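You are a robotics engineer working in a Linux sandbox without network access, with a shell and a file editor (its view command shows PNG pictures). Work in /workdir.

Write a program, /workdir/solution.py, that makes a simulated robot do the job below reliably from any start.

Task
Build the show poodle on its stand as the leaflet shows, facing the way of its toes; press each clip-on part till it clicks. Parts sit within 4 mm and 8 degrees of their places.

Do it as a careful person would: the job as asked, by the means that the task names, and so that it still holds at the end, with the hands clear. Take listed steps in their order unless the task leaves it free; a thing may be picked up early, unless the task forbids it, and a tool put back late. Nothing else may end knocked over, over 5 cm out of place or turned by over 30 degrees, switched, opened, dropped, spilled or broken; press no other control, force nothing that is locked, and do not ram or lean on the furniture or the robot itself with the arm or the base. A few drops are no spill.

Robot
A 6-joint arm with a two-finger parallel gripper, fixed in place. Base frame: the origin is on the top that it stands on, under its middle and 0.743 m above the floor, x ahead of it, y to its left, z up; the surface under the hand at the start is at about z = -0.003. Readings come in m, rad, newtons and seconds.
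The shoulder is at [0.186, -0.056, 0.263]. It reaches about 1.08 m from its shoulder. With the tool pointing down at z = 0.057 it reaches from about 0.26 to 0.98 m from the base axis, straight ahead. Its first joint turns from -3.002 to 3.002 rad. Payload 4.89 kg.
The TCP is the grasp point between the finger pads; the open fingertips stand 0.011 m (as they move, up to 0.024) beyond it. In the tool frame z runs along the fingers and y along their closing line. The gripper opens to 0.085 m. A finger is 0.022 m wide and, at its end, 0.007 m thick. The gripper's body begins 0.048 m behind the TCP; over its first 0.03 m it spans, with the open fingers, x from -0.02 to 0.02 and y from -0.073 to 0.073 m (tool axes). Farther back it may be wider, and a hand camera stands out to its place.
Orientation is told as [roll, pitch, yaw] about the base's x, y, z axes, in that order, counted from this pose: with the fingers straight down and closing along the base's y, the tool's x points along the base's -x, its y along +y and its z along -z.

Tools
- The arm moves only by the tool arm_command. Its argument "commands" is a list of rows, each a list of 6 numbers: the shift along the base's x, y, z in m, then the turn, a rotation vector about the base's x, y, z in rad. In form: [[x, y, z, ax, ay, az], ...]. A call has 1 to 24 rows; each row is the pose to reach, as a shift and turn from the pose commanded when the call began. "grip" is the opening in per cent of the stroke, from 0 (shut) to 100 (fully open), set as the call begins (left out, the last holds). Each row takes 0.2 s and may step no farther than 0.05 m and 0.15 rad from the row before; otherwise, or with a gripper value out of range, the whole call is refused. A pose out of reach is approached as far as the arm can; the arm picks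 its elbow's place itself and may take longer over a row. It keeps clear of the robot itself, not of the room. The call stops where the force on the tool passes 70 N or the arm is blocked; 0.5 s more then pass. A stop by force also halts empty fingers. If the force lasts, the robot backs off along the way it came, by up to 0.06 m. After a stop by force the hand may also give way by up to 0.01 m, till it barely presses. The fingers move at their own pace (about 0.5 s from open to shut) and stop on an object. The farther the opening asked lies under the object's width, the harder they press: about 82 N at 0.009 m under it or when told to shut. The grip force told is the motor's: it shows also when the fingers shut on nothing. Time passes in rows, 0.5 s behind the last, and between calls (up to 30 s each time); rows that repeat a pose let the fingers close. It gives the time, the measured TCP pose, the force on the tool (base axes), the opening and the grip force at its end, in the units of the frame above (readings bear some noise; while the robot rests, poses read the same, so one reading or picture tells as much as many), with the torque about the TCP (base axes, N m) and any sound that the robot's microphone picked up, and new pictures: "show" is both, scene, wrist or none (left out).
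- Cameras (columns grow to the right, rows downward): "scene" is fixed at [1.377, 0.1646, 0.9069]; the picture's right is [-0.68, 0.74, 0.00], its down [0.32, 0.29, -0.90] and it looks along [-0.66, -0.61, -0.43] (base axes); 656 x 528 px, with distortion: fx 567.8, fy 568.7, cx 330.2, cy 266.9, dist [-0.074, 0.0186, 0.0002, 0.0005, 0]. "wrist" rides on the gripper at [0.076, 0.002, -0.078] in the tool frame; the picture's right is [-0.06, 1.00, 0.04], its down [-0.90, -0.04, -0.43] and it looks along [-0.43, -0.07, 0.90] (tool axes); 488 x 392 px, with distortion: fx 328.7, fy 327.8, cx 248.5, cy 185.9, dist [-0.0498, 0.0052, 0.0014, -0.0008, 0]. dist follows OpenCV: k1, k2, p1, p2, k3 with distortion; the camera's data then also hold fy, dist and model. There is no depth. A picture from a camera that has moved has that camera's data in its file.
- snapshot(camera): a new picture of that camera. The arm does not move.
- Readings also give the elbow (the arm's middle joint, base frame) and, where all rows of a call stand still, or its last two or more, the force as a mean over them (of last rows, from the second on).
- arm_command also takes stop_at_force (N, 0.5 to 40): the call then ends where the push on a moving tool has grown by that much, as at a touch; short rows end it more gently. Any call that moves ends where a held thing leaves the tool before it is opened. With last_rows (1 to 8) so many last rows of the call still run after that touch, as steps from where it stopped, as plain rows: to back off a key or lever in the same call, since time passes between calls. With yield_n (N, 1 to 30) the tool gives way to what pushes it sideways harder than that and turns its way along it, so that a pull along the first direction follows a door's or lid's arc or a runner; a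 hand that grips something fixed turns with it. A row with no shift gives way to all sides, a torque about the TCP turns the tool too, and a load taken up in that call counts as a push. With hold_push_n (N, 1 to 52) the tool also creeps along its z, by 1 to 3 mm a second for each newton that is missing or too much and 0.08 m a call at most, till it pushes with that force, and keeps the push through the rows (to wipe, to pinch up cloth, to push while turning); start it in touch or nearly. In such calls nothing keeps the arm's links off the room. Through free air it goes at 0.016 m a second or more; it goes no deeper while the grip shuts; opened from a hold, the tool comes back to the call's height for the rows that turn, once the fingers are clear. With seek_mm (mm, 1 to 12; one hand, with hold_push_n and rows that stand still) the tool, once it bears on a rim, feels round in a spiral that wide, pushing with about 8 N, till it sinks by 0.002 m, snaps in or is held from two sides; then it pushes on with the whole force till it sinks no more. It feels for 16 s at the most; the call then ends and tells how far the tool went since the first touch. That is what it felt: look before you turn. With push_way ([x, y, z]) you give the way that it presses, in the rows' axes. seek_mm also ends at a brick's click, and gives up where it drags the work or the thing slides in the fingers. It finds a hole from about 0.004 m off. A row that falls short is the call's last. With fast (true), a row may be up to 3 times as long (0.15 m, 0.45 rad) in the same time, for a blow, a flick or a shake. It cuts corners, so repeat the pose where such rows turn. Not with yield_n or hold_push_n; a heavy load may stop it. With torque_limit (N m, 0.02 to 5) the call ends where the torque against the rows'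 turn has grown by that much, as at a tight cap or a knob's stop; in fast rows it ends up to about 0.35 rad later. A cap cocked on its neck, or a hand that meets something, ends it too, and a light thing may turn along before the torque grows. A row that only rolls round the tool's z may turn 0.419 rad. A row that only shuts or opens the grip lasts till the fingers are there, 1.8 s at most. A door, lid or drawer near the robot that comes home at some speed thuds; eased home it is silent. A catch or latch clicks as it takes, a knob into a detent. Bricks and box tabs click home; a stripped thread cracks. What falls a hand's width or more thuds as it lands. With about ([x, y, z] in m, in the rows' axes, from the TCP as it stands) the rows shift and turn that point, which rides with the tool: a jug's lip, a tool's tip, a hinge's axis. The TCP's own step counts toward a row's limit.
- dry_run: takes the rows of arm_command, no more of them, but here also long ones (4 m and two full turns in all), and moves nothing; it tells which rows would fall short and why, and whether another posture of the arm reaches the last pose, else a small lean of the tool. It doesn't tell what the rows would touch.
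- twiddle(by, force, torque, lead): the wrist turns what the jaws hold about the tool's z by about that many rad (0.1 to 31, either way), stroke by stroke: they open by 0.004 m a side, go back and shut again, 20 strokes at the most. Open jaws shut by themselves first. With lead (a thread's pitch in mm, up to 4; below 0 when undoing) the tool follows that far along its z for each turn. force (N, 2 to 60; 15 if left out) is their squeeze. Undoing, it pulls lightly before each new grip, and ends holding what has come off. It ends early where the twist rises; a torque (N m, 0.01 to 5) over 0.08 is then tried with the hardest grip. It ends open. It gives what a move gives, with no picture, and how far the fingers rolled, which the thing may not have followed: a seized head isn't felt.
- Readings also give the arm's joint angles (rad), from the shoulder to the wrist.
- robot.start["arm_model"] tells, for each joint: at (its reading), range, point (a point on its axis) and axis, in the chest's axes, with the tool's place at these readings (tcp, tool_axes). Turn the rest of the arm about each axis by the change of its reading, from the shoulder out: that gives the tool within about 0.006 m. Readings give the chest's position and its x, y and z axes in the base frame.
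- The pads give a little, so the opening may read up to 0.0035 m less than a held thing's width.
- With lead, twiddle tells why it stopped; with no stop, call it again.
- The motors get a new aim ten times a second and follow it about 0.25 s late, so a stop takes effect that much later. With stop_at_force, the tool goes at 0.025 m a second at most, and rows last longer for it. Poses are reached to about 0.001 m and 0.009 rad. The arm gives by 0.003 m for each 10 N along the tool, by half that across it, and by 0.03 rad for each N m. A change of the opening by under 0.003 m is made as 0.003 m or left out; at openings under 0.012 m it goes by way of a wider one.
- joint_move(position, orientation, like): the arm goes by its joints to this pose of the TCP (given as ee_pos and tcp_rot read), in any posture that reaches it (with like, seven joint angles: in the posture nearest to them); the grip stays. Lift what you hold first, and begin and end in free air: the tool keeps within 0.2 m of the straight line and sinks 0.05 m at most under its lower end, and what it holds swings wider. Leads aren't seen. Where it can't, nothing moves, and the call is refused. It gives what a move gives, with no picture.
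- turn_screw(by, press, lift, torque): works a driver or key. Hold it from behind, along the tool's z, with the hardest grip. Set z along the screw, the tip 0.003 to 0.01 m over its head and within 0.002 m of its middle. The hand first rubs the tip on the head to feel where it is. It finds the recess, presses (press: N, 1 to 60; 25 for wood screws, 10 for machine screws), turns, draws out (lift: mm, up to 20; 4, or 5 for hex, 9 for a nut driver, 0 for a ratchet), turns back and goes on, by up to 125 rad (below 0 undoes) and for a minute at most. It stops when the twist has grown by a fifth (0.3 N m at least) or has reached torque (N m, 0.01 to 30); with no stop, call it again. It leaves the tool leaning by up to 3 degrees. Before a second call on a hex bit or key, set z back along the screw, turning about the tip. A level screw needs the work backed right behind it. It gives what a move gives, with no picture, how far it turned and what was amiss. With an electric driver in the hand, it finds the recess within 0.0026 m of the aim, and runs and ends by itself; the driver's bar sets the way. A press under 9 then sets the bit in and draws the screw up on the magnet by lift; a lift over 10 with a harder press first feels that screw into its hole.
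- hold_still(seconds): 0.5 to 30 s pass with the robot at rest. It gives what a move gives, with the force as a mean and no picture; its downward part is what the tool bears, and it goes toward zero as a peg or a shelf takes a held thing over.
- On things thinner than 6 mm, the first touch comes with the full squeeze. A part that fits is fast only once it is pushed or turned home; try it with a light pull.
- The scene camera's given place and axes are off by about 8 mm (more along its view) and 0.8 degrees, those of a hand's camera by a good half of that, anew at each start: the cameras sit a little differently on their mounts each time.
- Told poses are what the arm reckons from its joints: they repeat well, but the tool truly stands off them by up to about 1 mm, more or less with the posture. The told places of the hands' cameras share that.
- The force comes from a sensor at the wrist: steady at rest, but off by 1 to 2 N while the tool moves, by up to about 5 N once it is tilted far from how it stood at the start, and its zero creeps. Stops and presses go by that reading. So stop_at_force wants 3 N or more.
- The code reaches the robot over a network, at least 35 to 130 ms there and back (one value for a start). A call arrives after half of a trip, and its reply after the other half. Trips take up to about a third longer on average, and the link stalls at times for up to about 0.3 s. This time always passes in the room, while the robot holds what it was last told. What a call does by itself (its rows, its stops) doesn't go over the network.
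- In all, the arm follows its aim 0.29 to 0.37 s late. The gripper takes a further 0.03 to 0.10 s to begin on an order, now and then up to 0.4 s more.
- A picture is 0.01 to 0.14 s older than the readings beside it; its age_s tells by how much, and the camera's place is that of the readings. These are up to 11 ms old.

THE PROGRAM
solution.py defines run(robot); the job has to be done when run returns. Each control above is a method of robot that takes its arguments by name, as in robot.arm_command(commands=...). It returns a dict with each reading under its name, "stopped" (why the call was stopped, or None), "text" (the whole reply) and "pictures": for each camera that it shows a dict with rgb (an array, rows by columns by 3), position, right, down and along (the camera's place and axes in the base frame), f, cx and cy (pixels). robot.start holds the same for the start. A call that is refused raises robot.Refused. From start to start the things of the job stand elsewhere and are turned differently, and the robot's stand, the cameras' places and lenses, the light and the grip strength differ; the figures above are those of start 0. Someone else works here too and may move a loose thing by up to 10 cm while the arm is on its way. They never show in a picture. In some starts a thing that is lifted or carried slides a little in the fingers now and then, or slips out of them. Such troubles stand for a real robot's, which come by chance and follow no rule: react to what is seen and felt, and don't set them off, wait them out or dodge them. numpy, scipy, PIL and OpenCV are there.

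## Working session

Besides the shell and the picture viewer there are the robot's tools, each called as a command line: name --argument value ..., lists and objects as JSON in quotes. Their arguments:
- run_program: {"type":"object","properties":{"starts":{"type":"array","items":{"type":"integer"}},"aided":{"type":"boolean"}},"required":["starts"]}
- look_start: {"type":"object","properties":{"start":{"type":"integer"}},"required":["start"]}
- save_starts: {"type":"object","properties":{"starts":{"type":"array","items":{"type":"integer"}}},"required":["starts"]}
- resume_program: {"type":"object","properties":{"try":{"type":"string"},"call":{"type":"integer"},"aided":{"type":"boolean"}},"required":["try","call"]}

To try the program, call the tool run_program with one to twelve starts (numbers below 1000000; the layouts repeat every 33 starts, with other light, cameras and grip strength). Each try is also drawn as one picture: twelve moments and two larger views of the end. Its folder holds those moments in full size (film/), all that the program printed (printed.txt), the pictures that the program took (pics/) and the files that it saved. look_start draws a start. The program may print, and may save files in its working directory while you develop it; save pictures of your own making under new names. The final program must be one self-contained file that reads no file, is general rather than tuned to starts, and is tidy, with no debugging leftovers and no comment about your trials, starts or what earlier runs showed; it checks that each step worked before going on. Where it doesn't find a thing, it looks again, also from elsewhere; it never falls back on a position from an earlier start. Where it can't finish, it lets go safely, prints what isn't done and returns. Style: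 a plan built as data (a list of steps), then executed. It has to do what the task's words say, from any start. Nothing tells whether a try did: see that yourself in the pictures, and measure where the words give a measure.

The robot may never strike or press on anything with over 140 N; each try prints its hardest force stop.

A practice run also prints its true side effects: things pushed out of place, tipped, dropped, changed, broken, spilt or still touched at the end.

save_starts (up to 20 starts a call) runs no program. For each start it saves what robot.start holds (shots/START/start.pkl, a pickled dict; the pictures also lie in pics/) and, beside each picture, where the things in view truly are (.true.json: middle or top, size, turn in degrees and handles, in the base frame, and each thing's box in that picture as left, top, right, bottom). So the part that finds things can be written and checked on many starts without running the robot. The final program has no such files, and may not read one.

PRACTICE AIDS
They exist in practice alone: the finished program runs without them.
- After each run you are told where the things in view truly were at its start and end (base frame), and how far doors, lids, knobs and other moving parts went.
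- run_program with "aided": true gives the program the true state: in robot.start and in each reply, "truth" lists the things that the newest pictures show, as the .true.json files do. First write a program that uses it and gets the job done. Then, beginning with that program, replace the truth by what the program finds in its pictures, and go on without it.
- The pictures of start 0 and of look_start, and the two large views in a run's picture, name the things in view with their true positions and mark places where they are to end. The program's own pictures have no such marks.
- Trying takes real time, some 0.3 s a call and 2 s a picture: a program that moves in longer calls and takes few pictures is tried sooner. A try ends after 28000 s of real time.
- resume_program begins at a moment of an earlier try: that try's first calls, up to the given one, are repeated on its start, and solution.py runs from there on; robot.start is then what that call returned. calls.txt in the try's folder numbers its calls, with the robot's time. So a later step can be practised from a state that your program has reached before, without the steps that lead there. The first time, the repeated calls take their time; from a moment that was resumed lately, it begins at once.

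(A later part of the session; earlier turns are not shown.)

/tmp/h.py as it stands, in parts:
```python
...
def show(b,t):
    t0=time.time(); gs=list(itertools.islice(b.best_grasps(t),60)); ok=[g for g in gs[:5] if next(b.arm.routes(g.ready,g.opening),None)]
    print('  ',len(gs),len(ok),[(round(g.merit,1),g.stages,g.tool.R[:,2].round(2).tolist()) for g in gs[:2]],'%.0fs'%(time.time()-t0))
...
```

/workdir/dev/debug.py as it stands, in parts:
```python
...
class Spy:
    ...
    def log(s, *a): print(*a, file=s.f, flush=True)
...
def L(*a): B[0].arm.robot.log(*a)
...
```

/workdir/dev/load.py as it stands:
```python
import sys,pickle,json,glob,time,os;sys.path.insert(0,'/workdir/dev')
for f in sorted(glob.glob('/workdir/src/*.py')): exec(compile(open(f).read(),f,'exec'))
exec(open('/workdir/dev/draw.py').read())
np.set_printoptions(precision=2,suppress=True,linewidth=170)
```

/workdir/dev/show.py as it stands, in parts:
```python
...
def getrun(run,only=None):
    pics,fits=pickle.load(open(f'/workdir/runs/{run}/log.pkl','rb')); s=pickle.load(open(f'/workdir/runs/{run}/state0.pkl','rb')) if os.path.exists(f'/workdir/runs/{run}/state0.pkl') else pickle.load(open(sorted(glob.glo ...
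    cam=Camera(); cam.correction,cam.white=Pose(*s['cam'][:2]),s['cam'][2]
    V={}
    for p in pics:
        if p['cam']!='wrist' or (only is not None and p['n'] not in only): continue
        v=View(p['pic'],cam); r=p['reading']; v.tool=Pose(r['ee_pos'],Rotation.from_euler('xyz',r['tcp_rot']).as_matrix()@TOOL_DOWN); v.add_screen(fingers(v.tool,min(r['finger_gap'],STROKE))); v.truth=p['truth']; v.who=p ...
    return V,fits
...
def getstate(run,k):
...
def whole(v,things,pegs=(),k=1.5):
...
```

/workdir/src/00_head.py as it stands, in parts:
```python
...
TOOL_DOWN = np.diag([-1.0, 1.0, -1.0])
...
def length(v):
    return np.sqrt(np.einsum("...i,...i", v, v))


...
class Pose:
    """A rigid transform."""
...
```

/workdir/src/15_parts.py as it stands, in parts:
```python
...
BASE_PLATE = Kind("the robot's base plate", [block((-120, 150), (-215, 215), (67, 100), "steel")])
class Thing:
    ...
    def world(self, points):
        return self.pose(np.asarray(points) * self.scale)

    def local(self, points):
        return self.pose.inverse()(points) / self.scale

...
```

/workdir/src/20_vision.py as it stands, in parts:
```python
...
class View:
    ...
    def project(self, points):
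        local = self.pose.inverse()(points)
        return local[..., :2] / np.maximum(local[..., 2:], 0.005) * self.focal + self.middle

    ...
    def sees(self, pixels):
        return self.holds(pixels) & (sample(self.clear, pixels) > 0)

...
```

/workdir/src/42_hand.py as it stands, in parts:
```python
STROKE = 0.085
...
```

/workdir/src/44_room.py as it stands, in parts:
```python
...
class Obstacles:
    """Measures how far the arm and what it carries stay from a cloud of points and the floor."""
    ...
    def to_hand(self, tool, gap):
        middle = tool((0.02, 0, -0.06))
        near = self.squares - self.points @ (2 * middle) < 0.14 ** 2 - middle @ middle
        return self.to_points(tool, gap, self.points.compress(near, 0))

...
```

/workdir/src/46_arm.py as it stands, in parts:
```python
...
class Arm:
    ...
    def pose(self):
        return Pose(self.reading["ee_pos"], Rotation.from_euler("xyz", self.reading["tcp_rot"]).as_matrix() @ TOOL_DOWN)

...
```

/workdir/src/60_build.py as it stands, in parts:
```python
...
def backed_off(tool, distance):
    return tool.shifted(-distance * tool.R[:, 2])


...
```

```bash
cd /workdir && cat src/32_find.py; cat /tmp/h.py; cat dev/show.py
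```

```text
def seen_values(views, points, image_of):
    """For each view, its image's values at these points; NaN where it does not see them."""
    pixels = [view.project(points) for view in views]
    return np.array([np.where(view.sees(at), sample(image_of(view), at), np.nan) for view, at in zip(views, pixels)])


def ranked(values, share):
    """The value that this share of the seeing views lie under; 0 where fewer than two see."""
    count = np.isfinite(values).sum(0)
    rank = (share * count).astype(int).clip(0, len(values) - 1)
    return np.where(count >= 2, np.take_along_axis(np.sort(values, 0), rank[None], 0)[0], 0)


def solidity(views, points, doubters, palest):
    """How surely each point lies within something warmer in colour than `palest`; this share of the views may deny it."""
    warmth = seen_values(views, points, lambda view: view.warmth)
    return ranked(np.clip((warmth - palest) / 0.055, 0, 1), doubters).astype(np.float32)


def balance_white(views, middles):
    """Takes the bench round the mats as the camera's white."""
    ring = np.array([middle + reach * heading(angle) for middle in middles for reach in (0.2, 0.23)
                     for angle in np.arange(0, 6.28, 0.05)])
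    colours = np.vstack([sample(view.rgb, view.project(ring))[view.sees(view.project(ring))] for view in views]) + 1
    colours = colours[colours.sum(1) > np.percentile(colours.sum(1), 35)]
    views[0].camera.white = np.median(colours / colours.mean(1, keepdims=True), axis=0)
    for view in views:
        view.develop()


class Mat:
    """A felt mat with a raised rim."""

    FELT, RIM, RIM_WIDTH, PEG = 8.3 * MM, 12.5 * MM, 5 * MM, 12 * MM

    def __init__(self, views, middle, bench):
        chart = Chart(middle, 0.28, 1.5 * MM)
        cold = ranked(seen_values(views, chart.points(bench + self.RIM), lambda view: -view.warmth), 0.5)
        reach = length(chart.xy - middle[:2])
        felt = (cold > max(0.52 * np.percentile(cold[reach < 0.1], 70), 0.03)).astype(np.uint8)
        labels = ndimage.label(cv2.morphologyEx(felt, cv2.MORPH_OPEN, chart.disc(4 * MM)))[0]
        sizes = np.bincount(labels[reach < 0.16]) * chart.cell ** 2
        if sizes[1:].sum() < 0.015:
            raise Trouble("a mat is not where it seemed to be")
        # Parts may cut the felt into patches; the stand's plate is of a less cold colour.
        tones = {label: np.median(cold[labels == label]) for label in np.flatnonzero(sizes >= 0.1 * sizes[1:].max()) if label}
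        felt = np.isin(labels, [label for label, tone in tones.items() if tone > 0.72 * max(tones.values())])
        centre, sides, angle = cv2.minAreaRect(chart.xy[felt].astype(np.float32))
        self.pose = Pose([*centre, bench], turn(EZ * np.radians(angle)))
        self.half = np.array(sides) / 2

    def beyond(self, points):
        """How far the points lie outside the felt."""
        return (np.abs(self.pose.inverse()(points)[..., :2]) - self.half).max(-1)

    @cached_property
    def rim(self):
        points = Chart(self.pose.p, 0.25, 2 * MM).points(self.pose.p[2] + self.RIM)
        points = points[np.abs(self.beyond(points) - self.RIM_WIDTH / 2) <= self.RIM_WIDTH / 2]
        return np.vstack([points, points[::2] - 5 * MM * EZ])

    def pegs(self, views, things):
        """The feet of the small wooden pegs that stand on the felt."""
        chart = Chart(self.pose.p, 0.21, 1.2 * MM)
        points = chart.points(self.pose.p[2] + self.FELT + self.PEG / 2)
        warmth = seen_values(views, points, lambda view: np.where(view.uncovered(things, 2), view.warmth, np.float32("nan")))
        inside = (self.beyond(points) < -7 * MM) & (np.isfinite(warmth).sum(0) >= 2)
        if not inside.any():
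            return np.zeros((0, 3))
        warmth = ranked(warmth, 0.22)
        score = np.where(inside, warmth - 0.35 * np.median(warmth[inside]), -1)
        return np.reshape([points[cell] - self.PEG / 2 * EZ for cell in chart.peaks(score, 6 * MM, 0, 60)], (-1, 3))


def panel_end(views, foot, along, up):
    """How far along the leaflet the dark panel in its lower corner ends, or None if that does not show."""
    reaches = np.arange(165, 220) * MM
    strip = foot + reaches[:, None] * along + np.arange(30, 76, 3)[:, None, None] * MM * up
    light = ranked(seen_values(views, strip, lambda view: view.planes[..., 0]), 0.5) if views else np.zeros((1, 5))
    level = np.log(light.mean(0) + 5)
    rise = level[4:] - level[:-4]
    return reaches[rise.argmax() + 2] if light.all() and rise.max() > 0.3 else None


def find_leaflet(views, bench):
    """The leaflet on its easel, as a wedge, from the print that matches between pictures."""
    sift, points = cv2.SIFT_create(contrastThreshold=0.02), []
    marks = [sift.detectAndCompute(cv2.normalize(view.planes[..., 0], None, 0, 255, cv2.NORM_MINMAX, cv2.CV_8U), view.clear)
             for view in views]
    for (one, (keys, codes)), (two, (other_keys, other_codes)) in itertools.combinations(zip(views, marks), 2):
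        base = two.pose.p - one.pose.p
        if not 0.06 < length(base) < 0.35 or min(len(keys), len(other_keys)) < 10:
            continue
        for best, second in cv2.BFMatcher().knnMatch(codes, other_codes, k=2):
            if best.distance < 0.75 * second.distance:
                rays = np.c_[one.rays(keys[best.queryIdx].pt), -two.rays(other_keys[best.trainIdx].pt)]
                depths = np.linalg.lstsq(rays, base, rcond=None)[0]
                if length(rays @ depths - base) < 4 * MM and 0.1 < depths.min() and depths.max() < 0.8:
                    points.append(one.pose.p + depths[0] * rays[:, 0])
    points = np.array([point for point in points if 0.015 < point[2] - bench < 0.4])
    random, members = np.random.default_rng(0), []
    for _ in range(600 if len(points) > 30 else 0):
        a, b, c = points[random.choice(len(points), 3, replace=False)]
        normal = unit(np.cross(b - a, c - a))
        close = points[(np.abs((points - a) @ normal) < 4 * MM) & (points[:, 2] > bench + 0.04)]
        if 0.1 < abs(normal[2]) < 0.8 and len(close) > len(members):
            members = close
    if len(members) < 30:
        raise Trouble("the leaflet was not found")
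    middle = members.mean(0)
    normal = np.linalg.svd(members - middle, full_matrices=False)[2][2]
    normal *= np.sign(normal[2])
    along = unit(np.cross(EZ, normal))
    up = np.cross(normal, along)
    spread = np.sort((members - middle) @ along)[[2, -3]]
    half = max(213 + max(404 - np.ptp(spread) / MM, 0) / 2, np.ptp(spread) / MM / 2 + 8)
    foot = middle + along * spread.mean() - up * (middle[2] - bench) / up[2]
    end = panel_end([view for view in views if (view.pose.p - foot) @ normal > 0.15], foot, along, up)
    if end:
        foot, half = foot + (end - 189 * MM) * along, 212
    top = 310 * np.array([length(up[:2]), up[2]])
    section = np.vstack([np.linspace((-5, 0), top - (5, 0), 12), np.linspace((top[0] + 40, 0), top + (8, 0), 12)])
    wedge = Piece([(x, y, z) for x in np.linspace(-half, half, 16) for y, z in section], "steel")
    return Thing(Kind("leaflet", [wedge]), Pose(foot, np.c_[along, np.cross(EZ, along), EZ]))


def rest_poses(kind, scale):
    """The kind's ways of lying on the level z = 0, each as a list of things turned about z."""
    ups = [(lean, 90) for lean in kind.leans] + [(lean, side * way) for lean, way in kind.tumbles for side in (1, -1)]
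    for lean, way in ups:
        count = 1 if kind.jaws is None and lean % 180 == 0 else 24 if kind.radius < 0.06 else 48
        things = []
        for yaw in np.arange(count) * 360 / count:
            thing = Thing(kind, Pose(R=Rotation.from_euler("zxz", (90 - way, lean, yaw), degrees=True).as_matrix()), scale)
            thing.nudge(-np.r_[thing.centre[:2], thing.world(kind.points)[:, 2].min()])
            things.append(thing)
        yield things


def footprint(thing, chart):
    """A filter that answers to the thing's coloured outline, seen from above."""
    half = int((thing.kind.radius * thing.scale + 0.01) / chart.cell)
    mask = np.zeros((2 * half + 1,) * 2, np.uint8)
    for piece in thing.pieces:
        if piece.colour not in ("steel", "post", "plate"):
            corners = cv2.convexHull(((thing.world(piece.points)[:, :2] / chart.cell + half) * 16).astype(np.int32))
            cv2.fillConvexPoly(mask, corners, int(piece.colour != "bore" or piece.radius < 6 * MM), shift=4)
    around = cv2.dilate(mask, chart.disc(7 * MM)) - cv2.dilate(mask, chart.disc(2 * MM))
    return (mask / mask.sum() - 0.7 * around / around.sum()).astype(np.float32)


def colour_match(thing, views, others):
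    """How well the colours just inside the outline suit the thing (0 to 1)."""
    colours = []
    for view in views:
        points, normals, names = outline(thing, view, others)
        chosen = np.isin(names, ("pink", "yellow", "red"))
        colours.append(sample(view.planes, view.project(thing.world(points[chosen])) - 2 * normals[chosen]))
    light, warm, yellow = np.vstack(colours).T
    if len(light) < 12:
        return 0.0
    warmth, hue = warm / (light + 10), np.median(yellow) / max(np.median(warm), 1)
    ramp = {"pink": (0.45, 0.2), "yellow": (-0.08, 0.16), "red": (0.0, -0.2), "plate": (0.45, 0.2)}[thing.kind.colour]
    suits = np.clip((hue - ramp[0]) / (ramp[1] - ramp[0]), 0, 1)
    return np.mean(warmth > 0.04) * (0.78 + 0.22 * suits)


def likeness(thing, views, others=()):
    views = [view for view in views if thing.shows_in(view)]
    return agreement(thing, views, others) * colour_match(thing, views, others) if views else 0.0


def best_views(views, point, count=4):
    seeing = [view for view in views if view.sees(view.project(point[None]))[0]]
    return sorted(seeing, key=lambda view: length(view.pose.p - point))[:count]


def fitted(thing, views, others, slack):
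    """Fits a guess that may be off by `slack` to the nearest views; gives (likeness, thing)."""
    views = best_views(views, thing.centre)
    if len(views) < 2:
        return 0.0, thing
    reach = max(slack * views[0].focal[0] / length(views[0].pose.p - thing.centre), 3)
    adjust([thing], views, ties(4 * MM, 0.1), others, (reach, 0.7 * reach, 2.5, 2))
    return likeness(thing, views, others), thing


def turned_to(thing, axis, pivot):
    """The thing, turned about this point of its own to have this axis."""
    R = swing(thing.axis, axis) @ thing.pose.R
    return thing.at(Pose(thing.world(pivot) - R @ pivot * thing.scale, R))


def variations(thing):
    """Poses that a lying thing's may be mistaken for: tipped, swivelled, slid along, or end for end."""
    pivot = np.mean([piece.centre for piece in thing.pieces if piece.colour == thing.kind.colour], 0)
    for side in (1, -1):
        yield thing.at(thing.pose.shifted(side * 7 * MM * thing.axis))
        yield turned_to(thing, thing.axis + 0.25 * side * EZ, pivot)
        for yaw in (0.2, np.pi - 0.1):
            yield turned_to(thing, turn(side * yaw * EZ) @ thing.axis, pivot)


def candidates(kind, room, views, chart, others=(), tries=5):
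    """Fitted guesses of where things of this kind lie on the chart, beside the others, as (likeness, thing)."""
    main, ground, found = next(piece for piece in kind.pieces if piece.colour != "plate"), chart.points(0.0), []
    floor = room.bench if kind is STAND else room.floor(ground)
    palest = np.select([room.on_mat(ground, -2 * MM), room.on_mat(ground, Mat.RIM_WIDTH + MM)], [-0.01, np.inf], 0.04)
    remote = np.clip(3 * room.outside(ground) - 0.1, 0, 0.25) if room.mats else 0  # the bench may have ended there
    for things in rest_poses(kind, room.scale):
        points = chart.points(floor + things[0].world(main.centre)[2])
        solid = solidity(views, points, 0.5 if kind is STAND else 0.22, palest)
        for other in others:
            solid[solid > 0] *= ~other.contains(points[solid > 0], 2 * MM)
        scores = np.array([cv2.filter2D(solid, -1, footprint(thing, chart), borderType=cv2.BORDER_CONSTANT)
                           for thing in things])
        for cell in chart.peaks(scores.max(0) - remote, 0.008, 0.3, tries):
            best = scores[(slice(None), *cell)].argmax()
            for index in {best, (best + len(things) // 2) % len(things)}:
                thing = things[index].at(things[index].pose.shifted(chart.points(floor)[cell]))
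                found.append(fitted(thing, views, others, 6 * MM))
    for score, thing in best_first(found)[:3]:
        if 0.45 < score < 0.9 and abs(thing.axis[2]) < 0.5 and not kind.jaws:
            found += [fitted(guess, views, others, 4 * MM) for guess in variations(thing)]
    return best_first(found)


def dark_spot(thing, view, others):
    """The pixel of a dark hole that the picture shows within the thing's outline, or None."""
    nearer = [other for other in others if length(other.centre - view.pose.p) < length(thing.centre - view.pose.p)]
    inside = (1 - view.uncovered([thing])) & view.uncovered(nearer, 2) & cv2.erode(view.clear, None, iterations=3)
    size = 2 * int(4.5 * MM * view.focal[0] / length(view.pose.p - thing.centre)) + 1
    light = view.planes[..., 0] * inside
    filled = cv2.morphologyEx(light, cv2.MORPH_CLOSE, cv2.getStructuringElement(cv2.MORPH_ELLIPSE, (size, size)))
    depth = (filled - light) / (filled + 10) * cv2.erode(inside, None, iterations=2)
    if depth.max() < 0.3:
        return None
    labels = ndimage.label(depth > depth.max() / 2)[0]
    return np.argwhere(labels == labels.flat[depth.argmax()]).mean(0)[::-1]


def by_its_bore(thing, views, others):
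    """Guesses for a bead, as (likeness, thing), that have its bore where the pictures show it; none if they don't."""
    pivot = thing.kind.grip * EZ
    middle, ways = thing.world(pivot), []
    for view in views:
        pixel = dark_spot(thing, view, others)
        if pixel is not None:
            ray = view.rays(pixel)
            aside = np.cross(ray, np.cross(view.pose.p - middle, ray))
            ways.append(ray * np.sqrt(max(length(middle - thing.pose.p) ** 2 - aside @ aside, 0)) - aside)
    if not ways:
        return []
    guesses = [turned_to(thing, axis, pivot) for axis in (sum(ways), thing.axis * np.sign(sum(ways) @ thing.axis))]
    for guess in guesses:
        adjust([guess], views, ties(4 * MM, 0.2), others, (8, 5, 3, 2))
    return [(likeness(guess, views, others), guess) for guess in guesses]


def clash(a, b):
    """Whether two things claim the same room."""
    if length(a.centre - b.centre) > a.kind.radius + b.kind.radius:
        return False
    return max(a.contains(b.cloud, 1 * MM).mean(), b.contains(a.cloud, 1 * MM).mean()) > 0.15


__name__='x'; exec(open('/workdir/dev/show.py').read()); sys.argv=sys.argv[:1]; exec(open('/tmp/g.py').read())
_o=Room.obstacles
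def ob(self,without=None):
    o=_o(self,without); return Obstacles(np.vstack([o.points[1:],BASE_PLATE.cloud]),o.floor)
Room.obstacles=ob
def show(b,t):
    t0=time.time(); gs=list(itertools.islice(b.best_grasps(t),60)); ok=[g for g in gs[:5] if next(b.arm.routes(g.ready,g.opening),None)]
    print('  ',len(gs),len(ok),[(round(g.merit,1),g.stages,g.tool.R[:,2].round(2).tolist()) for g in gs[:2]],'%.0fs'%(time.time()-t0))
b=getstate('051_start3023','end'); L=b.room.leaflet=getstate('051_start3023','replay').room.leaflet; P=L.pose
e=min((t for t in b.room.loose if t.kind is EAR),key=lambda t:length(t.centre))
for s in (0,.015,.025,.035):
    L.pose=P.shifted(-s*P.R[:,0]); print(s); show(b,e)
b=getstate('039_start3010','end'); L=b.room.leaflet; P=L.pose
e=max((t for t in b.room.loose if t.kind is CUFF),key=lambda t:length(t.centre)); print(e.centre,L.local(b.arm.linkage.base))
cv2.imwrite('/tmp/m.png',plan(b,(.4,-.5),.6,k=600))
for a in (.1,.15,.2,.25,.3):
    pv=P((-.1,.1,0)); L.pose=Pose(pv,turn(a*EZ))@Pose(-pv)@P; print(a,(L.pose((.19,0,0))-P((.19,0,0)))@P.R*1e3,(L.pose.p-P.p)@P.R*1e3); show(b,e)
# usage: show.py RUN out.png  spec...   spec: N (call number: whole picture with all outlines) or Nc (crop on the thing fitted after it)
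exec(open('/workdir/dev/load.py').read())
KINDS={k.name:k for k in list(globals().values()) if isinstance(k,Kind)}
def undump(d): return Thing(KINDS[d[0]],Pose(d[1],d[2]),d[3])
def getrun(run,only=None):
    pics,fits=pickle.load(open(f'/workdir/runs/{run}/log.pkl','rb')); s=pickle.load(open(f'/workdir/runs/{run}/state0.pkl','rb')) if os.path.exists(f'/workdir/runs/{run}/state0.pkl') else pickle.load(open(sorted(glob.glob(f'/workdir/runs/{run}/state*.pkl'))[0],'rb'))
    cam=Camera(); cam.correction,cam.white=Pose(*s['cam'][:2]),s['cam'][2]
    V={}
    for p in pics:
        if p['cam']!='wrist' or (only is not None and p['n'] not in only): continue
        v=View(p['pic'],cam); r=p['reading']; v.tool=Pose(r['ee_pos'],Rotation.from_euler('xyz',r['tcp_rot']).as_matrix()@TOOL_DOWN); v.add_screen(fingers(v.tool,min(r['finger_gap'],STROKE))); v.truth=p['truth']; v.who=p['who']; v.n=p['n']; V[p['n']]=v
    return V,fits
class Fake:
    Refused=Exception
    def __init__(s,start): s.start=start
    def snapshot(s,**k): return s.start
    def dry_run(s,**k): return {}
def getstate(run,k):
    s=pickle.load(open(f'/workdir/runs/{run}/state{k}.pkl','rb')); b=Builder(Fake(s['start'])); b.arm.reading=s['reading']; b.arm.mount=Pose(*s['mount'])
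    r = b.room; r.bench, r.scale, r.pegs = s['bench'], s['scale'], s['pegs']
    for p, R, h in s['mats']:
        m = Mat.__new__(Mat); m.pose, m.half = Pose(p, R), h; r.mats.append(m)
    r.leaflet = Thing(Kind('leaflet', [Piece(s['leaf'][0] / MM, 'steel')]), Pose(*s['leaf'][1:]))
    r.built, r.loose = [undump(d) for d in s['built']], [undump(d) for d in s['loose']]
    b.arm.camera.correction, b.arm.camera.white = Pose(*s['cam'][:2]), s['cam'][2]
    return b
def whole(v,things,pegs=(),k=1.5):
    im=cv2.resize((255*(v.rgb.clip(0,255)/255)**.8)[...,::-1].astype(np.uint8),None,fx=k,fy=k,interpolation=cv2.INTER_CUBIC)
    f=lambda p:tuple(int(round(x*16)) for x in (p+.5)*k-.5)
    for t in things:
        if t.shows_in(v):
            for p in v.project(t.world(outline(t,v,things,4)[0])): cv2.circle(im,f(p),10,(255,60,0),-1,16,4)
    if len(pegs):
        P=v.project(pegs)
        for p in P[v.holds(P)]: cv2.circle(im,f(p),10,(0,0,255),-1,16,4)
    cv2.putText(im,str(v.n),(3,14),0,.5,(0,255,255)); return im
if __name__=='__main__':
    V,fits=getrun(sys.argv[1],[int(a.rstrip('cr')) for a in sys.argv[3:]]); ims=[]
    for a in sys.argv[3:]:
        n=int(a.rstrip('cr')); f=next((f for f in fits if f[0]>=n and f[1]!='survey'),fits[-1]); t=undump(f[2]); o=[undump(d) for d in f[3]]
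        ims.append(crop(t,V[n],o,label=f'{n} {f[1]} {t.kind.name}') if a[-1]=='c' else whole(V[n],[] if a[-1]=='r' else [t]+o))
    cols=4 if ims[0].shape[1]==320 else 2
    h=max(i.shape[0] for i in ims);w=max(i.shape[1] for i in ims);cols=min(cols,len(ims));M=np.zeros((h*-(-len(ims)//cols),w*cols,3),np.uint8)
    for j,i in enumerate(ims): M[j//cols*h:j//cols*h+i.shape[0],j%cols*w:j%cols*w+i.shape[1]]=i
    cv2.imwrite(sys.argv[2],M)
def holding(run,k,n):
    "builder in the state of step k, holding the load measured at call n"
    pics,fits=pickle.load(open(f'/workdir/runs/{run}/log.pkl','rb')); b=getstate(run,k); arm=b.arm
    f=[f for f in fits if f[1]=='load' and f[0]>=n][0]; arm.reading=[p for p in pics if p['n']==f[0]][0]['reading']
    t=undump(f[2]); arm.load=t.at(arm.pose.inverse()@t.pose); b.room.loose=[undump(d) for d in f[3]][len(b.room.built):]
    return b
def tour(run):
    pics,fits=pickle.load(open(f'/workdir/runs/{run}/log.pkl','rb')); cam=Camera(); V=[]; T={}
    for p in pics:
        if p['who'][-2]=='from_above':
            v=View(p['pic'],cam); r=p['reading']; v.tool=Pose(r['ee_pos'],Rotation.from_euler('xyz',r['tcp_rot']).as_matrix()@TOOL_DOWN); v.add_screen(fingers(v.tool,.085)); v.n=p["n"]; V.append(v)
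            for u in p['truth'] or []: T[u['name']]=u
    return V,T
```

```bash
cd /workdir && cat /tmp/g.py; cat dev/debug.py; cat dev/hooks.py; cat dev/digest.sh; ls runs/051_start3023; tail -40 runs/051_start3023/trace.txt
```

```text
__name__='x'; exec(open('/workdir/dev/show.py').read())
def plan(b,c,r=.3,extra=(),k=1500):
    im=np.full((int(2*r*k),)*2+(3,),255,np.uint8); f=lambda p:(int((p[0]-c[0]+r)*k),int((c[1]+r-p[1])*k))
    P=b.room.obstacles().points
    for p in P[1:]: cv2.circle(im,f(p),1,(int(min(p[2]*800,255)),100,int(255-min(p[2]*800,255))),-1)
    for pts,col in extra:
        for p in pts: cv2.circle(im,f(p),2,col,-1)
    cv2.rectangle(im,f((-.12,-.215)),f((.15,.215)),(0,0,0)); cv2.circle(im,f((.06,0)),int(.075*k),(0,0,0))
    return im
if len(sys.argv)>1:
  ims=[]
  for run in ('051_start3023','037_start1010','031_start20'):
    b=getstate(run,'end' if run>'032' else 13); e=min((t for t in b.room.loose if t.kind is EAR),key=lambda t:length(t.centre)); print(run,e.centre*1e3,e.axis,b.room.leaflet.local(e.centre)*1e3,b.room.leaflet.kind.points.max(0)*1e3,b.room.leaflet.pose.p*1e3)
    ims.append(plan(b,e.centre,k=800))
  cv2.imwrite('/tmp/m.png',np.hstack(ims))


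# ======== development wrapper (not part of the final program) ========
import pickle, time, sys, traceback, os
np.set_printoptions(precision=1, suppress=True, linewidth=200)
cv2.setNumThreads(1)
class Spy:
    def __init__(s, robot, start=None, n=0):
        s.r, s.start, s.Refused, s.n, s.truth, s.pics, s.t = robot, start or robot.start, robot.Refused, n, robot.start.get('truth') or [], [], 0
        s.f = open('trace.txt', 'w')
    def log(s, *a): print(*a, file=s.f, flush=True)
    def __getattr__(s, name):
        def call(**k):
            if s.n > 2100: raise KeyboardInterrupt('too many calls')
            r = getattr(s.r, name)(**k); s.n += 1
            if r.get('truth'): s.truth = r['truth']
            if name == 'snapshot':
                a = getattr(B[0], 'arm', None) if B else None
                s.pics.append(dict(n=s.n, cam=k['camera'], pic=r['pictures'][k['camera']], truth=r.get('truth'), reading={x: y for x, y in (a.reading if a else s.start).items() if x != 'pictures'}, who=[f.name for f in traceback.extract_stack()[-7:-1]]))
                s.log(f'  #{s.n} pic', s.pics[-1]['who'][-2])
            elif name == 'dry_run':
                if 'would fall short' in r: s.log(f'  #{s.n} dry', r['text'][:130])
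            else:
                s.t = r['t']
                extra = {x: y for x, y in r.items() if x not in ('text', 't', 'ee_pos', 'tcp_rot', 'contact_force', 'torque', 'finger_gap', 'grasp_force', 'joint angles', 'elbow', 'chest position', 'chest axes', 'truth', 'pictures') and not x.startswith(('stops so far', 'joints allow', 'stopped in', 'mean force')) and y is not None}
                if 'changed by as much' in str(extra.get('stopped')): extra['stopped'] = extra['stopped'][11:17] + 'force'
                s.log(f'  #{s.n} t{r["t"]:.0f}', len(k.get('commands', [])), np.array(k['commands'][-1][:3]) * 1e3 if 'commands' in k else name, {x: round(y, 1) if isinstance(y, float) else y for x, y in k.items() if x != 'commands'} or '', '->', np.array(r['ee_pos']) * 1e3, 'F', r['contact_force'], 'gap %.1f/%.0f' % (r['finger_gap'] * 1e3, r['grasp_force']), extra or '')
            return r
        return call
B = []; FITS = []
def dump(t): return (t.kind.name, t.pose.p, t.pose.R, t.scale)
def terr(t):
    c = [u for u in B[0].arm.robot.truth if t.kind.name.replace('pompom', 'pompon').replace('tail', 'poodle tail') in u['name']]
    if not c: return ''
    u = min(c, key=lambda u: length(t.centre - u['centre']))
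    return f'err {(t.centre - u["centre"]) * 1e3} truetilt {u["tilt"]}'
def tilt(t): return np.degrees(angle_between(t.axis, EZ))
def note(tag, t):
    a = B[0].arm; FITS.append((a.robot.n, tag, dump(t), [dump(o) for o in a.room.things if o is not t], a.camera.correction.p, a.camera.correction.R))
def wrap(cls, name, before=None, after=None):
    if not hasattr(cls, name): return
    f = getattr(cls, name)
    def g(self, *a, **k):
        c = before(self, *a, **k) if before else None
        r = f(self, *a, **k)
        if after: after(self, c, r, *a, **k)
        return r
    setattr(cls, name, g)
def L(*a): B[0].arm.robot.log(*a)
exec(HOOKS)
def save_state(b, k):
    r = b.room
    pickle.dump(dict(n=b.arm.robot.n, start={x: y for x, y in b.arm.robot.start.items()}, bench=r.bench, scale=r.scale, pegs=r.pegs, mats=[(m.pose.p, m.pose.R, m.half) for m in r.mats], leaf=(r.leaflet.kind.points, r.leaflet.pose.p, r.leaflet.pose.R),
                     built=[dump(t) for t in r.built], loose=[dump(t) for t in r.loose], cam=(b.arm.camera.correction.p, b.arm.camera.correction.R, b.arm.camera.white), mount=(b.arm.mount.p, b.arm.mount.R), reading={x: y for x, y in b.arm.reading.items() if x != 'pictures'}), open(f'state{k}.pkl', 'wb'))
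KINDS = {k.name: k for k in list(globals().values()) if isinstance(k, Kind)}
def undump(d): return Thing(KINDS[d[0]], Pose(d[1], turn(rotvec_of(d[2]))), d[3])
def load_state(b, s):
    r = b.room; r.bench, r.scale, r.pegs = s['bench'], s['scale'], s['pegs'] if RESUME[0] > '013' else s['pegs'][:80:8] - [.002, 0, .006]
    for p, R, h in s['mats']:
        m = Mat.__new__(Mat); m.pose, m.half = Pose(p, R), h; r.mats.append(m)
    r.leaflet = Thing(Kind('leaflet', [Piece(s['leaf'][0] / MM, 'steel')]), Pose(*s['leaf'][1:]))
    r.built, r.loose = [undump(d) for d in s['built']], [undump(d) for d in s['loose']]
    b.arm.camera.correction, b.arm.camera.white = Pose(*s['cam'][:2]), s['cam'][2]
real_run = run
def run(robot):
    s = pickle.load(open(f'/workdir/runs/{RESUME[0]}/state{RESUME[1]}.pkl', 'rb')) if RESUME else None
    spy = Spy(robot, {**s['start'], **{x: y for x, y in s['reading'].items()}} if s else None, s['n'] if s else 0)
    wrap(Builder, '__init__', lambda self, r: B.append(self))
    first = RESUME[1] if RESUME else 0
    all_steps = list(PLAN)
    _sv = Lookout.survey
    Lookout.survey = (lambda self, w: load_state(B[0], s)) if s else (lambda self, w: _sv(self, [x.kind for x in all_steps]))
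    def pre(self, step):
        k = all_steps.index(step); save_state(self, k); L(f'STEP {k} {step.kind.name} call {spy.n} t {spy.t:.0f} cpu {time.process_time():.0f}')
    wrap(Builder, 'carry_out', pre)
    _co = Builder.carry_out
    Builder.carry_out = lambda self, step: _co(self, step) if first <= PLAN.index(step) < LAST else None
    if s: Builder.make_room = lambda self, steps: None
    if LAST < 18: Builder.inspect = lambda self: ['cut short']
    wrap(Builder, 'inspect', lambda self: (save_state(self, 18), L(f'STEP 18 inspect call {spy.n}')), lambda self, c, r: [L('   f', t.kind.name, self.room.built[0].local(t.pose.p) * 1e3, 'tilt %.1f' % tilt(t), terr(t)) for t in self.room.built])
    def bark(*a): raise KeyboardInterrupt('cpu watchdog')
    try:
        import signal; signal.signal(signal.SIGVTALRM, bark); signal.setitimer(signal.ITIMER_VIRTUAL, 1100)
    except Exception as e: L('no watchdog', e)
    try:
        real_run(spy)
    except BaseException:
        L(traceback.format_exc()); print(traceback.format_exc()[-500:])
    finally:
        try: save_state(B[0], 'end')
        except Exception: L(traceback.format_exc())
        L(f'END call {spy.n} t {spy.t:.0f} cpu {time.process_time():.0f}')
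        pickle.dump((spy.pics, FITS), open('log.pkl', 'wb'))
def _survey(self, c, r, w):
    a = self.arm; st = self.room.built[0]
    L('SURVEY scale %.4f bench %.1f' % (self.room.scale, self.room.bench * 1e3), 'corr', a.camera.correction.p * 1e3, np.degrees(rotvec_of(a.camera.correction.R)).round(2).tolist(), len(self.room.loose), 'parts', len(self.room.pegs), 'pegs')
    for t in self.room.things: L('   s', t.kind.name, t.centre * 1e3, 'tilt %.0f' % tilt(t), terr(t)); note('survey', t)
wrap(Lookout, 'survey', None, _survey)
def _measure(self, c, r, t):
    L(' measure', t.kind.name, t.centre * 1e3, 'moved', (t.centre - c) * 1e3, 'tilt %.0f' % tilt(t), terr(t), 'like %.2f views %d' % (likeness(t, r, self.room.things), len(r)) if r else 'GONE'); note('measure', t)
wrap(Lookout, 'measure', lambda self, t: t.centre, _measure)
def _load(self, c, r, v, *a, **k):
    t = self.arm.load
    L(' load d', (t.centre - c.centre) * 1e3, 'base d', (t.pose.p - c.pose.p) * 1e3, 'rot', np.degrees(rotvec_of(t.pose.R @ c.pose.R.T)), 'slant %.1f' % np.degrees(angle_between(t.axis, -EZ)), 'agree %.2f' % agreement(self.arm.held, [v]), terr(self.arm.held)); note('load', self.arm.held)
wrap(Lookout, 'measure_load', lambda self, v, *a, **k: self.arm.load.at(self.arm.load.pose), _load)
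def _model(self, c, r, v, o=()):
    t = self.room.built[0]
    L(' model d', (t.pose.p - c.p) * 1e3, 'yaw %.2f' % np.degrees(rotvec_of(t.pose.R @ c.R.T))[2], 'agree %.2f' % agreement(Group(self.room.built), v, o), r, terr(t), *(("headyaw %.1f" % np.degrees(bearing(self.room.head[0].pose.R[:, 0])), [u["yaw"] for u in self.arm.robot.truth if "head" in u["name"]]) if self.room.head else ())); note('model', t)
wrap(Lookout, 'measure_model', lambda self, *a: self.room.built[0].pose, _model)
def _seated(self, c, r, t, step):
    P = [self.room.seat(step)]
    L(' seated', t.kind.name, 'd', (t.pose.p - P[0].p) * 1e3, 'rot', np.degrees(rotvec_of(t.pose.R @ P[0].R.T)), terr(t), '' if r else 'NOT SEEN'); note('seated', t)
wrap(Lookout, 'measure_seated', None, _seated)
wrap(Builder, 'close_on', lambda self, t, g, goal: L(' grasp w%.1f o%.1f m%.1f tilt%.0f slant%.0f' % (g.width * 1e3, g.opening * 1e3, g.merit, np.degrees(angle_between(g.tool.R[:, 2], -EZ)), np.degrees(angle_between(g.tool.R[:, 2], -t.axis))), g.stages), lambda self, c, r, *a: L('  gap %.1f/%.0f' % (self.arm.gap * 1e3, self.arm.reading['grasp_force']), r))
_g = grasps
def grasps(t, arm, *a):
    t0 = time.process_time(); r = _g(t, arm, *a)
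    if len(r) < 10: L(' GRASPS', len(r))
    return r
for _n in ('set_down', 'fit', 'let_go', 'recover', 'thread', 'press_on', 'straighten_head', 'shove'): wrap(Builder, _n, lambda self, *a, _n=_n, **k: L(' ' + _n))
wrap(Lookout, 'search', lambda self, *a: L(' SEARCH', a[0].name, a[1][0] * 1e3, len(a[1])))
wrap(Builder, 'overshadowed', None, lambda self, c, r, s: L(' OVERSHADOWED', r.kind.name) if r else None)
wrap(Builder, 'tool_for', None, lambda self, c, r, s: L(' home', r.p * 1e3))
_ti = Trouble.__init__
def _tr(self, *a): Exception.__init__(self, *a); L(' TROUBLE', *a)
Trouble.__init__ = _tr
wrap(Builder, 'in_the_way', None, lambda self, c, r, t: L(' OVERSH in the way:', r.kind.name) if r else None)
#!/bin/bash
# usage: digest.sh RUNPREFIX
for d in $(ls -d /workdir/runs/$1_start* | sort -V); do
python3 - $d <<'P'
import sys,re
T=open(sys.argv[1]+'/trace.txt').read().split('\n'); k='s'; ev=[]; F=0
for l in T:
    if l.startswith('STEP'): k=l.split()[1]
    m=re.search(r' F \[(.*?)\]',l)
    if m: F=max(F,sum(float(x)**2 for x in m[1].split(','))**.5)
    if 'leant' in l: ev.append(f'{k}:LEANT '+l.split()[0]+l[l.index("{'the") if "{'the" in l else -60:][:60])
    for w in ('TROUBLE','SEARCH','OVERSH',' shove',' press_on',' straighten','GONE','NOT SEEN','Traceback'):
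        if w in l: ev.append(f'{k}:'+l.strip().replace('TROUBLE ','')[:48])
print(sys.argv[1].split('/')[-1],'Fmax %.0f'%F,T[-2][4:],'|','; '.join(ev)[:900])
P
done
calls.txt
film
film.png
log.pkl
pics
printed.txt
solution.py
state0.pkl
state1.pkl
state10.pkl
state11.pkl
state12.pkl
state13.pkl
state2.pkl
state3.pkl
state4.pkl
state5.pkl
state6.pkl
state7.pkl
state8.pkl
state9.pkl
stateend.pkl
statereplay.pkl
trace.txt
 GRASPS 0
 GRASPS 0
 GRASPS 0
 GRASPS 0
 GRASPS 0
 GRASPS 0
 GRASPS 0
 GRASPS 0
 GRASPS 0
 GRASPS 0
 GRASPS 0
 GRASPS 0
 GRASPS 0
 GRASPS 0
 GRASPS 5
  #1405 dry would fall short: row 18, 19, 20 (row 18: the arm would meet the robot's body; short by 0.022 m and 0.0 rad; no clear posture reac
  #1406 dry would fall short: row 22, 23, 24 (row 22: the arm would meet the robot's body; short by 0.022 m and 0.0 rad; no clear posture reac
  #1407 dry would fall short: row 23, 24 (row 23: the arm would meet the robot's body; short by 0.057 m and 0.0 rad; no clear posture reaches 
  #1408 dry would fall short: row 23, 24 (row 23: the arm would meet the robot's body; short by 0.022 m and 0.0 rad; no clear posture reaches 
  #1409 dry would fall short: row 18, 19, 20 (row 18: the arm would meet the robot's body; short by 0.022 m and 0.0 rad; no clear posture reac
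  #1410 dry would fall short: row 22, 23, 24 (row 22: the arm would meet the robot's body; short by 0.022 m and 0.0 rad; no clear posture reac
  #1411 dry would fall short: row 23, 24 (row 23: the arm would meet the robot's body; short by 0.057 m and 0.0 rad; no clear posture reaches 
  #1412 dry would fall short: row 23, 24 (row 23: the arm would meet the robot's body; short by 0.022 m and 0.0 rad; no clear posture reaches 
  #1413 dry would fall short: row 18, 19, 20 (row 18: the arm would meet the robot's body; short by 0.022 m and 0.0 rad; no clear posture reac
  #1414 dry would fall short: row 22, 23, 24 (row 22: the arm would meet the robot's body; short by 0.022 m and 0.0 rad; no clear posture reac
  #1415 dry would fall short: row 23, 24 (row 23: the arm would meet the robot's body; short by 0.057 m and 0.0 rad; no clear posture reaches 
  #1416 dry would fall short: row 23, 24 (row 23: the arm would meet the robot's body; short by 0.022 m and 0.0 rad; no clear posture reaches 
  #1417 dry would fall short: row 18, 19, 20 (row 18: the arm would meet the robot's body; short by 0.02 m and 0.0 rad; no clear posture reach
  #1418 dry would fall short: row 22, 23, 24 (row 22: the arm would meet the robot's body; short by 0.02 m and 0.0 rad; no clear posture reach
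  #1419 dry would fall short: row 23, 24 (row 23: the arm would meet the robot's body; short by 0.055 m and 0.0 rad; no clear posture reaches 
  #1420 dry would fall short: row 23, 24 (row 23: the arm would meet the robot's body; short by 0.02 m and 0.0 rad; no clear posture reaches t
  #1421 dry would fall short: row 18, 19, 20 (row 18: the arm would meet the robot's body; short by 0.02 m and 0.0 rad; no clear posture reach
  #1422 dry would fall short: row 22, 23, 24 (row 22: the arm would meet the robot's body; short by 0.02 m and 0.0 rad; no clear posture reach
  #1423 dry would fall short: row 23, 24 (row 23: the arm would meet the robot's body; short by 0.055 m and 0.0 rad; no clear posture reaches 
  #1424 dry would fall short: row 23, 24 (row 23: the arm would meet the robot's body; short by 0.02 m and 0.0 rad; no clear posture reaches t
 shove
 TROUBLE there is no way to take it
 TROUBLE ear: there is no way to take it
  #1425 t2161 11 [  0.   -0.  271.3]  -> [ 126.8 -239.4  440.3] F [-0.1, -0.6, 0.5] gap 85.1/0 
END call 1425 t 2161 cpu 888
```

```bash
cd /workdir && python3 /tmp/g.py 1 && grep -n "measure ear\|STEP 1[34]" runs/051_start3023/trace.txt | head; ls runs/051_start3023/film
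```

```text
051_start3023 [  60.32 -268.99   10.31] [ 0.77 -0.63  0.12] [263.11 115.26  12.11] [219.75 195.3  268.29] [ 113.43 -551.29   -1.8 ]
037_start1010 [  59.95 -269.01    9.05] [ 0.76 -0.64  0.11] [265.19 115.03  12.03] [218.72 195.14 268.39] [ 113.36 -553.1    -2.98]
031_start20 [  60.63 -268.49    9.73] [ 0.75 -0.64  0.15] [264.76 115.28  12.4 ] [220.37 195.19 268.36] [ 113.38 -552.39   -2.67]
1077:STEP 13 ear call 907 t 1420 cpu 266
1083: measure ear [  60.3 -269.    10.2] moved [ 0.   0.1 -0.8] tilt 83 err [-0.7  0.   0.2] truetilt 85 like 1.00 views 2
1150: measure ear [  61.  -268.9   11.1] moved [0.7 0.1 0.9] tilt 82 err [-0.   0.1  1.1] truetilt 85 like 1.00 views 2
1225: measure ear [  60.3 -268.9   10.1] moved [-0.6 -0.  -1. ] tilt 83 err [-0.7  0.1  0.1] truetilt 85 like 1.00 views 2
1292: measure ear [  60.8 -268.7   10.9] moved [0.4 0.2 0.8] tilt 82 err [-0.2  0.3  0.9] truetilt 85 like 1.00 views 2
1363: measure ear [  60.3 -269.    10.2] moved [-0.4 -0.3 -0.7] tilt 83 err [-0.7  0.   0.2] truetilt 85 like 1.00 views 2
1430: measure ear [  60.3 -268.8   10.6] moved [0.  0.2 0.3] tilt 83 err [-0.7  0.2  0.6] truetilt 85 like 1.00 views 2
1497: measure ear [  60.3 -268.9   10. ] moved [-0.  -0.1 -0.6] tilt 83 err [-0.7  0.1  0. ] truetilt 85 like 1.00 views 2
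1564: measure ear [  60.4 -269.    10.3] moved [ 0.1 -0.   0.3] tilt 83 err [-0.6  0.   0.3] truetilt 85 like 1.00 views 2
1631: measure ear [  60.3 -268.9   10.3] moved [-0.1  0.  -0.1] tilt 83 err [-0.7  0.1  0.3] truetilt 85 like 1.00 views 2
00_0s.png
01_50s.png
02_130s.png
03_210s.png
04_330s.png
05_514s.png
06_783s.png
07_966s.png
08_1189s.png
09_1468s.png
10_1822s.png
11_2161s.png
```

View /tmp/m.png

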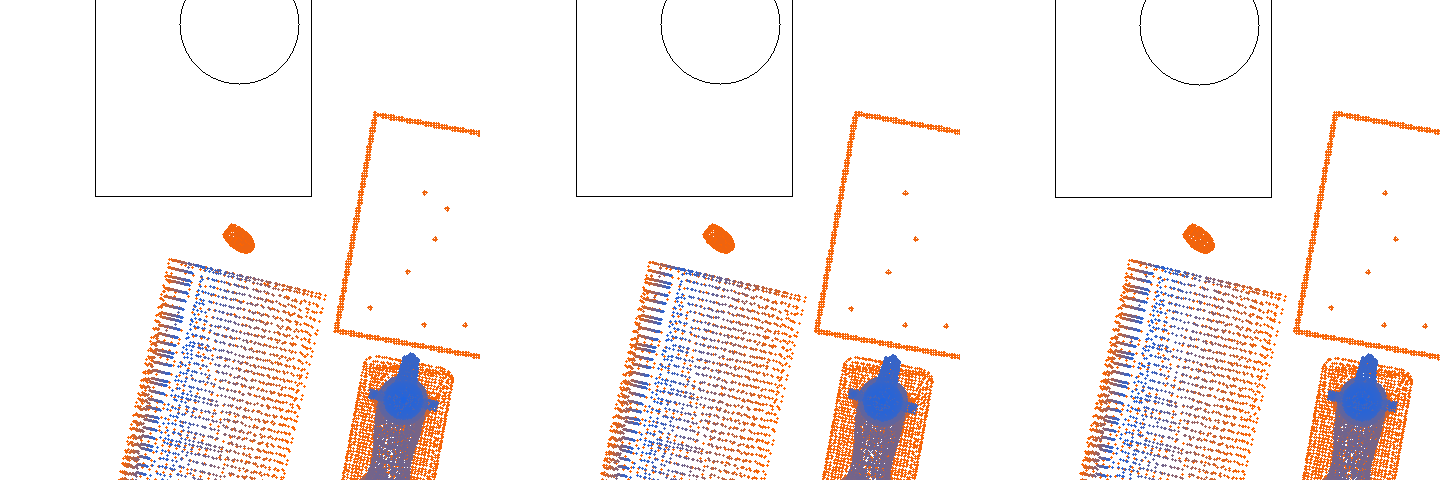

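View /workdir/runs/051_start3023/film.png

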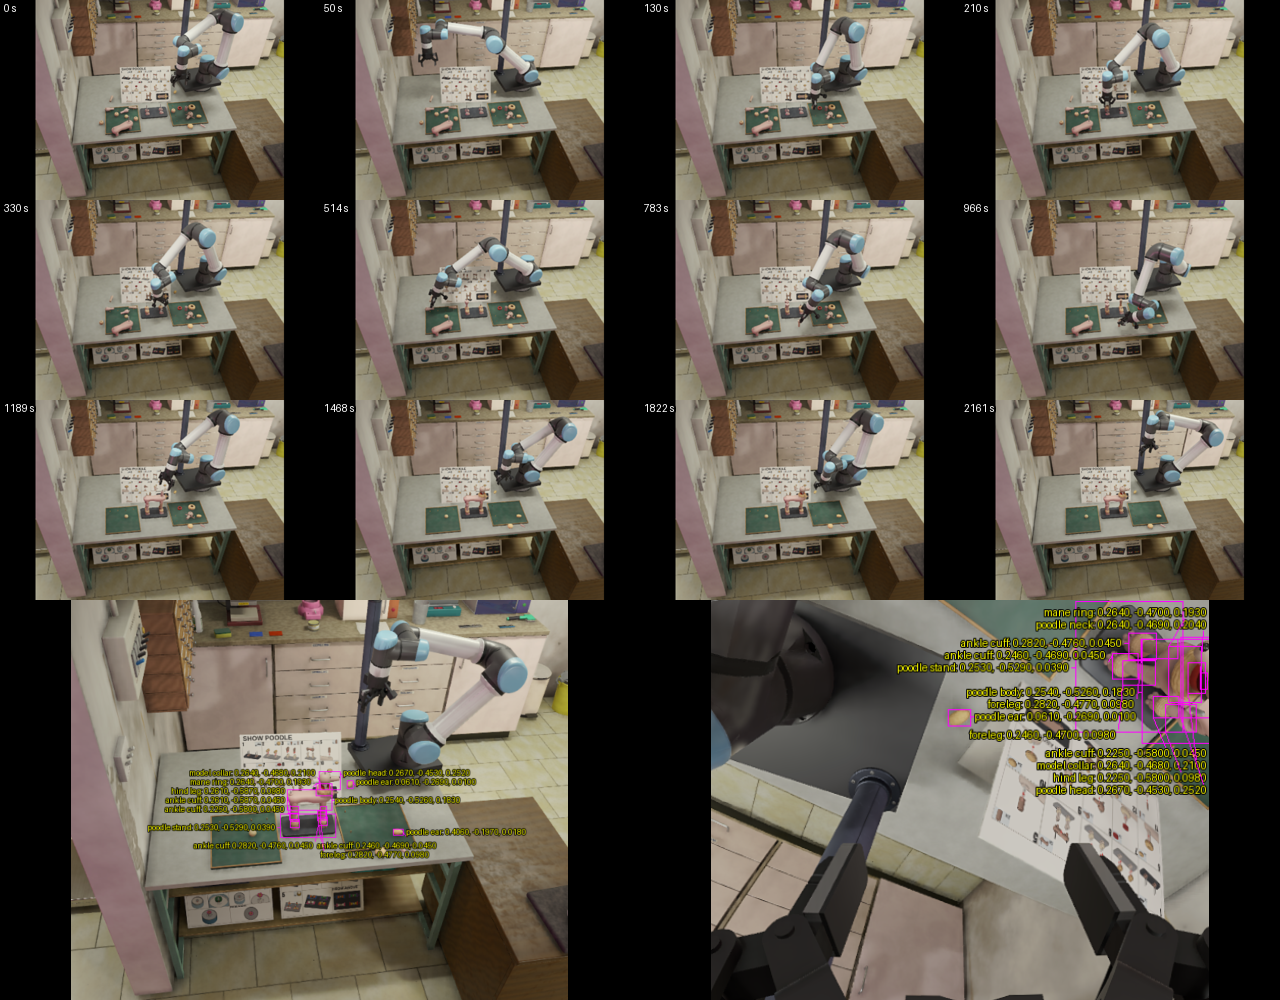

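```bash
cd /workdir && cat dev/hard.py | head -30; cat dev/ed.py; cp -r src /tmp/src_051b; cat > /tmp/p.py <<'E'
__name__='x'; exec(open('/workdir/dev/show.py').read())
O=Obstacles(BASE_PLATE.cloud,lambda p:0); print(len(O.points))
res=[]
for f in sorted(glob.glob('/workdir/runs/0[3-5]*/log.pkl')):
    try: pics,fits=pickle.load(open(f,'rb'))
    except Exception: continue
    m=[]
    for p in pics:
        r=p['reading']; tool=Pose(r['ee_pos'],Rotation.from_euler('xyz',r['tcp_rot']).as_matrix()@TOOL_DOWN)
        if p['who'][-2]=='pick': tool=backed_off(tool,-0.035)
        m.append((O.to_hand(tool,min(r['finger_gap'],STROKE)),p['n'],p['who'][-2]))
    if m: res.append((min(m),f.split('/')[-2]))
for r in sorted(res)[:15]: print(r)
print(len(res))
E
python3 /tmp/p.py
```

```text
exec(open('/workdir/dev/allgrasp.py').read())
HARD=[(6,6),(10,4),(14,4),(14,5),(14,7),(25,4),(25,5),(15,4),(17,5),(3,7),(23,6),(30,7),(2,14),(20,13),(11,14),(32,14),(22,14),(21,2),(29,3),(32,6),(32,7)]
if sys.argv[0].endswith('hard.py'):
  for s,k in HARD[int(sys.argv[1])::2]:
    b,t=upto(s,k); g=next(b.best_grasps(t,PLAN[k]),None)
    print(s,k,t.kind.name,(t.centre*1e3).round(),'leaf',(b.room.leaflet.local(t.centre)[:2]*1e3).round(),'tilt %.0f'%np.degrees(angle_between(t.axis,EZ)),fmt(g) if g else None,flush=True)
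def sub(path, old, new):
    path='/workdir/'+path
    s=open(path).read(); assert s.count(old)==1,(path,old,s.count(old)); open(path,'w').write(s.replace(old,new))
def between(path, first, last, new):
    "replace from `first` up to (not including) `last`"
    path='/workdir/'+path
    s=open(path).read(); assert s.count(first)==1,(path,first,s.count(first)); a=s.index(first); b=s.index(last,a+1) if last else len(s); open(path,'w').write(s[:a]+new+s[b:])
3859
((np.float64(-0.0011698602874289548), 813, 'check_load'), '035_start990')
((np.float64(0.022260224216167582), 875, 'pick'), '031_start7')
((np.float64(0.029027297626815808), 932, 'look'), '035_start998')
((np.float64(0.031401079376745064), 719, 'check_load'), '035_start1018')
((np.float64(0.03708631093944634), 1261, 'look'), '051_start3023')
((np.float64(0.047162352346132086), 1236, 'look'), '037_start1010')
((np.float64(0.051514461544334034), 1108, 'look'), '031_start20')
((np.float64(0.992), 1, '__init__'), '031_start2')
((np.float64(0.992), 1, '__init__'), '031_start24')
((np.float64(0.992), 1, '__init__'), '031_start25')
((np.float64(0.992), 1, '__init__'), '031_start26')
((np.float64(0.992), 1, '__init__'), '031_start27')
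((np.float64(0.992), 1, '__init__'), '031_start3')
((np.float64(0.992), 1, '__init__'), '031_start30')
((np.float64(0.992), 1, '__init__'), '031_start32')
38
```

```bash
cd /workdir && sed -n 1077,1084p runs/051_start3023/trace.txt | cut -c1-150; grep -n "pic from_above" runs/051_start3023/trace.txt | head -4; python3 - <<'E'
__name__='x'; exec(open('/workdir/dev/show.py').read())
V,fits=getrun('051_start3023')
b=getstate('051_start3023','replay'); L=b.room.leaflet
c=L.world((.21,.03,.02))
vs=[v for v in V.values() if v.sees(v.project(c[None]))[0]]
vs=sorted(vs,key=lambda v:length(v.pose.p-c)-0.5*(L.local(v.pose.p)[0]>.25))
print([(v.n,(L.local(v.pose.p)*1e3).round()) for v in vs[:12]])
ims=[];seen=[]
for v in vs:
    if all(length(v.pose.p-s)>.08 for s in seen):
        seen.append(v.pose.p); ims.append(whole(v,[],L.world([(.212,0,0),(.212,.015,.016),(.212,.1,0),(.212,.19,0)]),1.4))
    if len(ims)==4: break
cv2.imwrite('/tmp/m.png',np.vstack([np.hstack(ims[:2]),np.hstack(ims[2:])]))
print([u for v in V.values() for u in (v.truth or []) if 'leaf' in u['name']][:1])
E
```

```text
STEP 13 ear call 907 t 1420 cpu 266
  #909 t1425 21 [ -97.5  168.7 -140. ]  -> [ 125.4 -240.1  175.8] F [0.2, 0.0, 0.6] gap 85.1/0 
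  #910 t1426 2 [ 0.   0.  -6.3]  -> [ 125.8 -240.   169.3] F [1.0, 0.5, 0.9] gap 85.1/0 
  #911 pic look
  #913 t1430 12 [ 43.6 -27.4 -23. ]  -> [ 169.7 -267.   146.4] F [1.0, 1.7, 1.2] gap 85.1/0 
  #914 pic look
 measure ear [  60.3 -269.    10.2] moved [ 0.   0.1 -0.8] tilt 83 err [-0.7  0.   0.2] truetilt 85 like 1.00 views 2
 GRASPS 0
4:  #5 pic from_above
6:  #8 pic from_above
9:  #12 pic from_above
11:  #15 pic from_above
[(1365, array([313., -88., 198.])), (1238, array([314., -88., 197.])), (1261, array([314., -89., 197.])), (1105, array([314., -88., 198.])), (1053, array([314., -88., 197.])), (1290, array([314., -88., 198.])), (997, array([314., -88., 198.])), (937, array([313., -88., 198.])), (1313, array([314., -88., 198.])), (1134, array([314., -88., 198.])), (1401, array([313., -88., 198.])), (1157, array([314., -88., 198.]))]
[]
```

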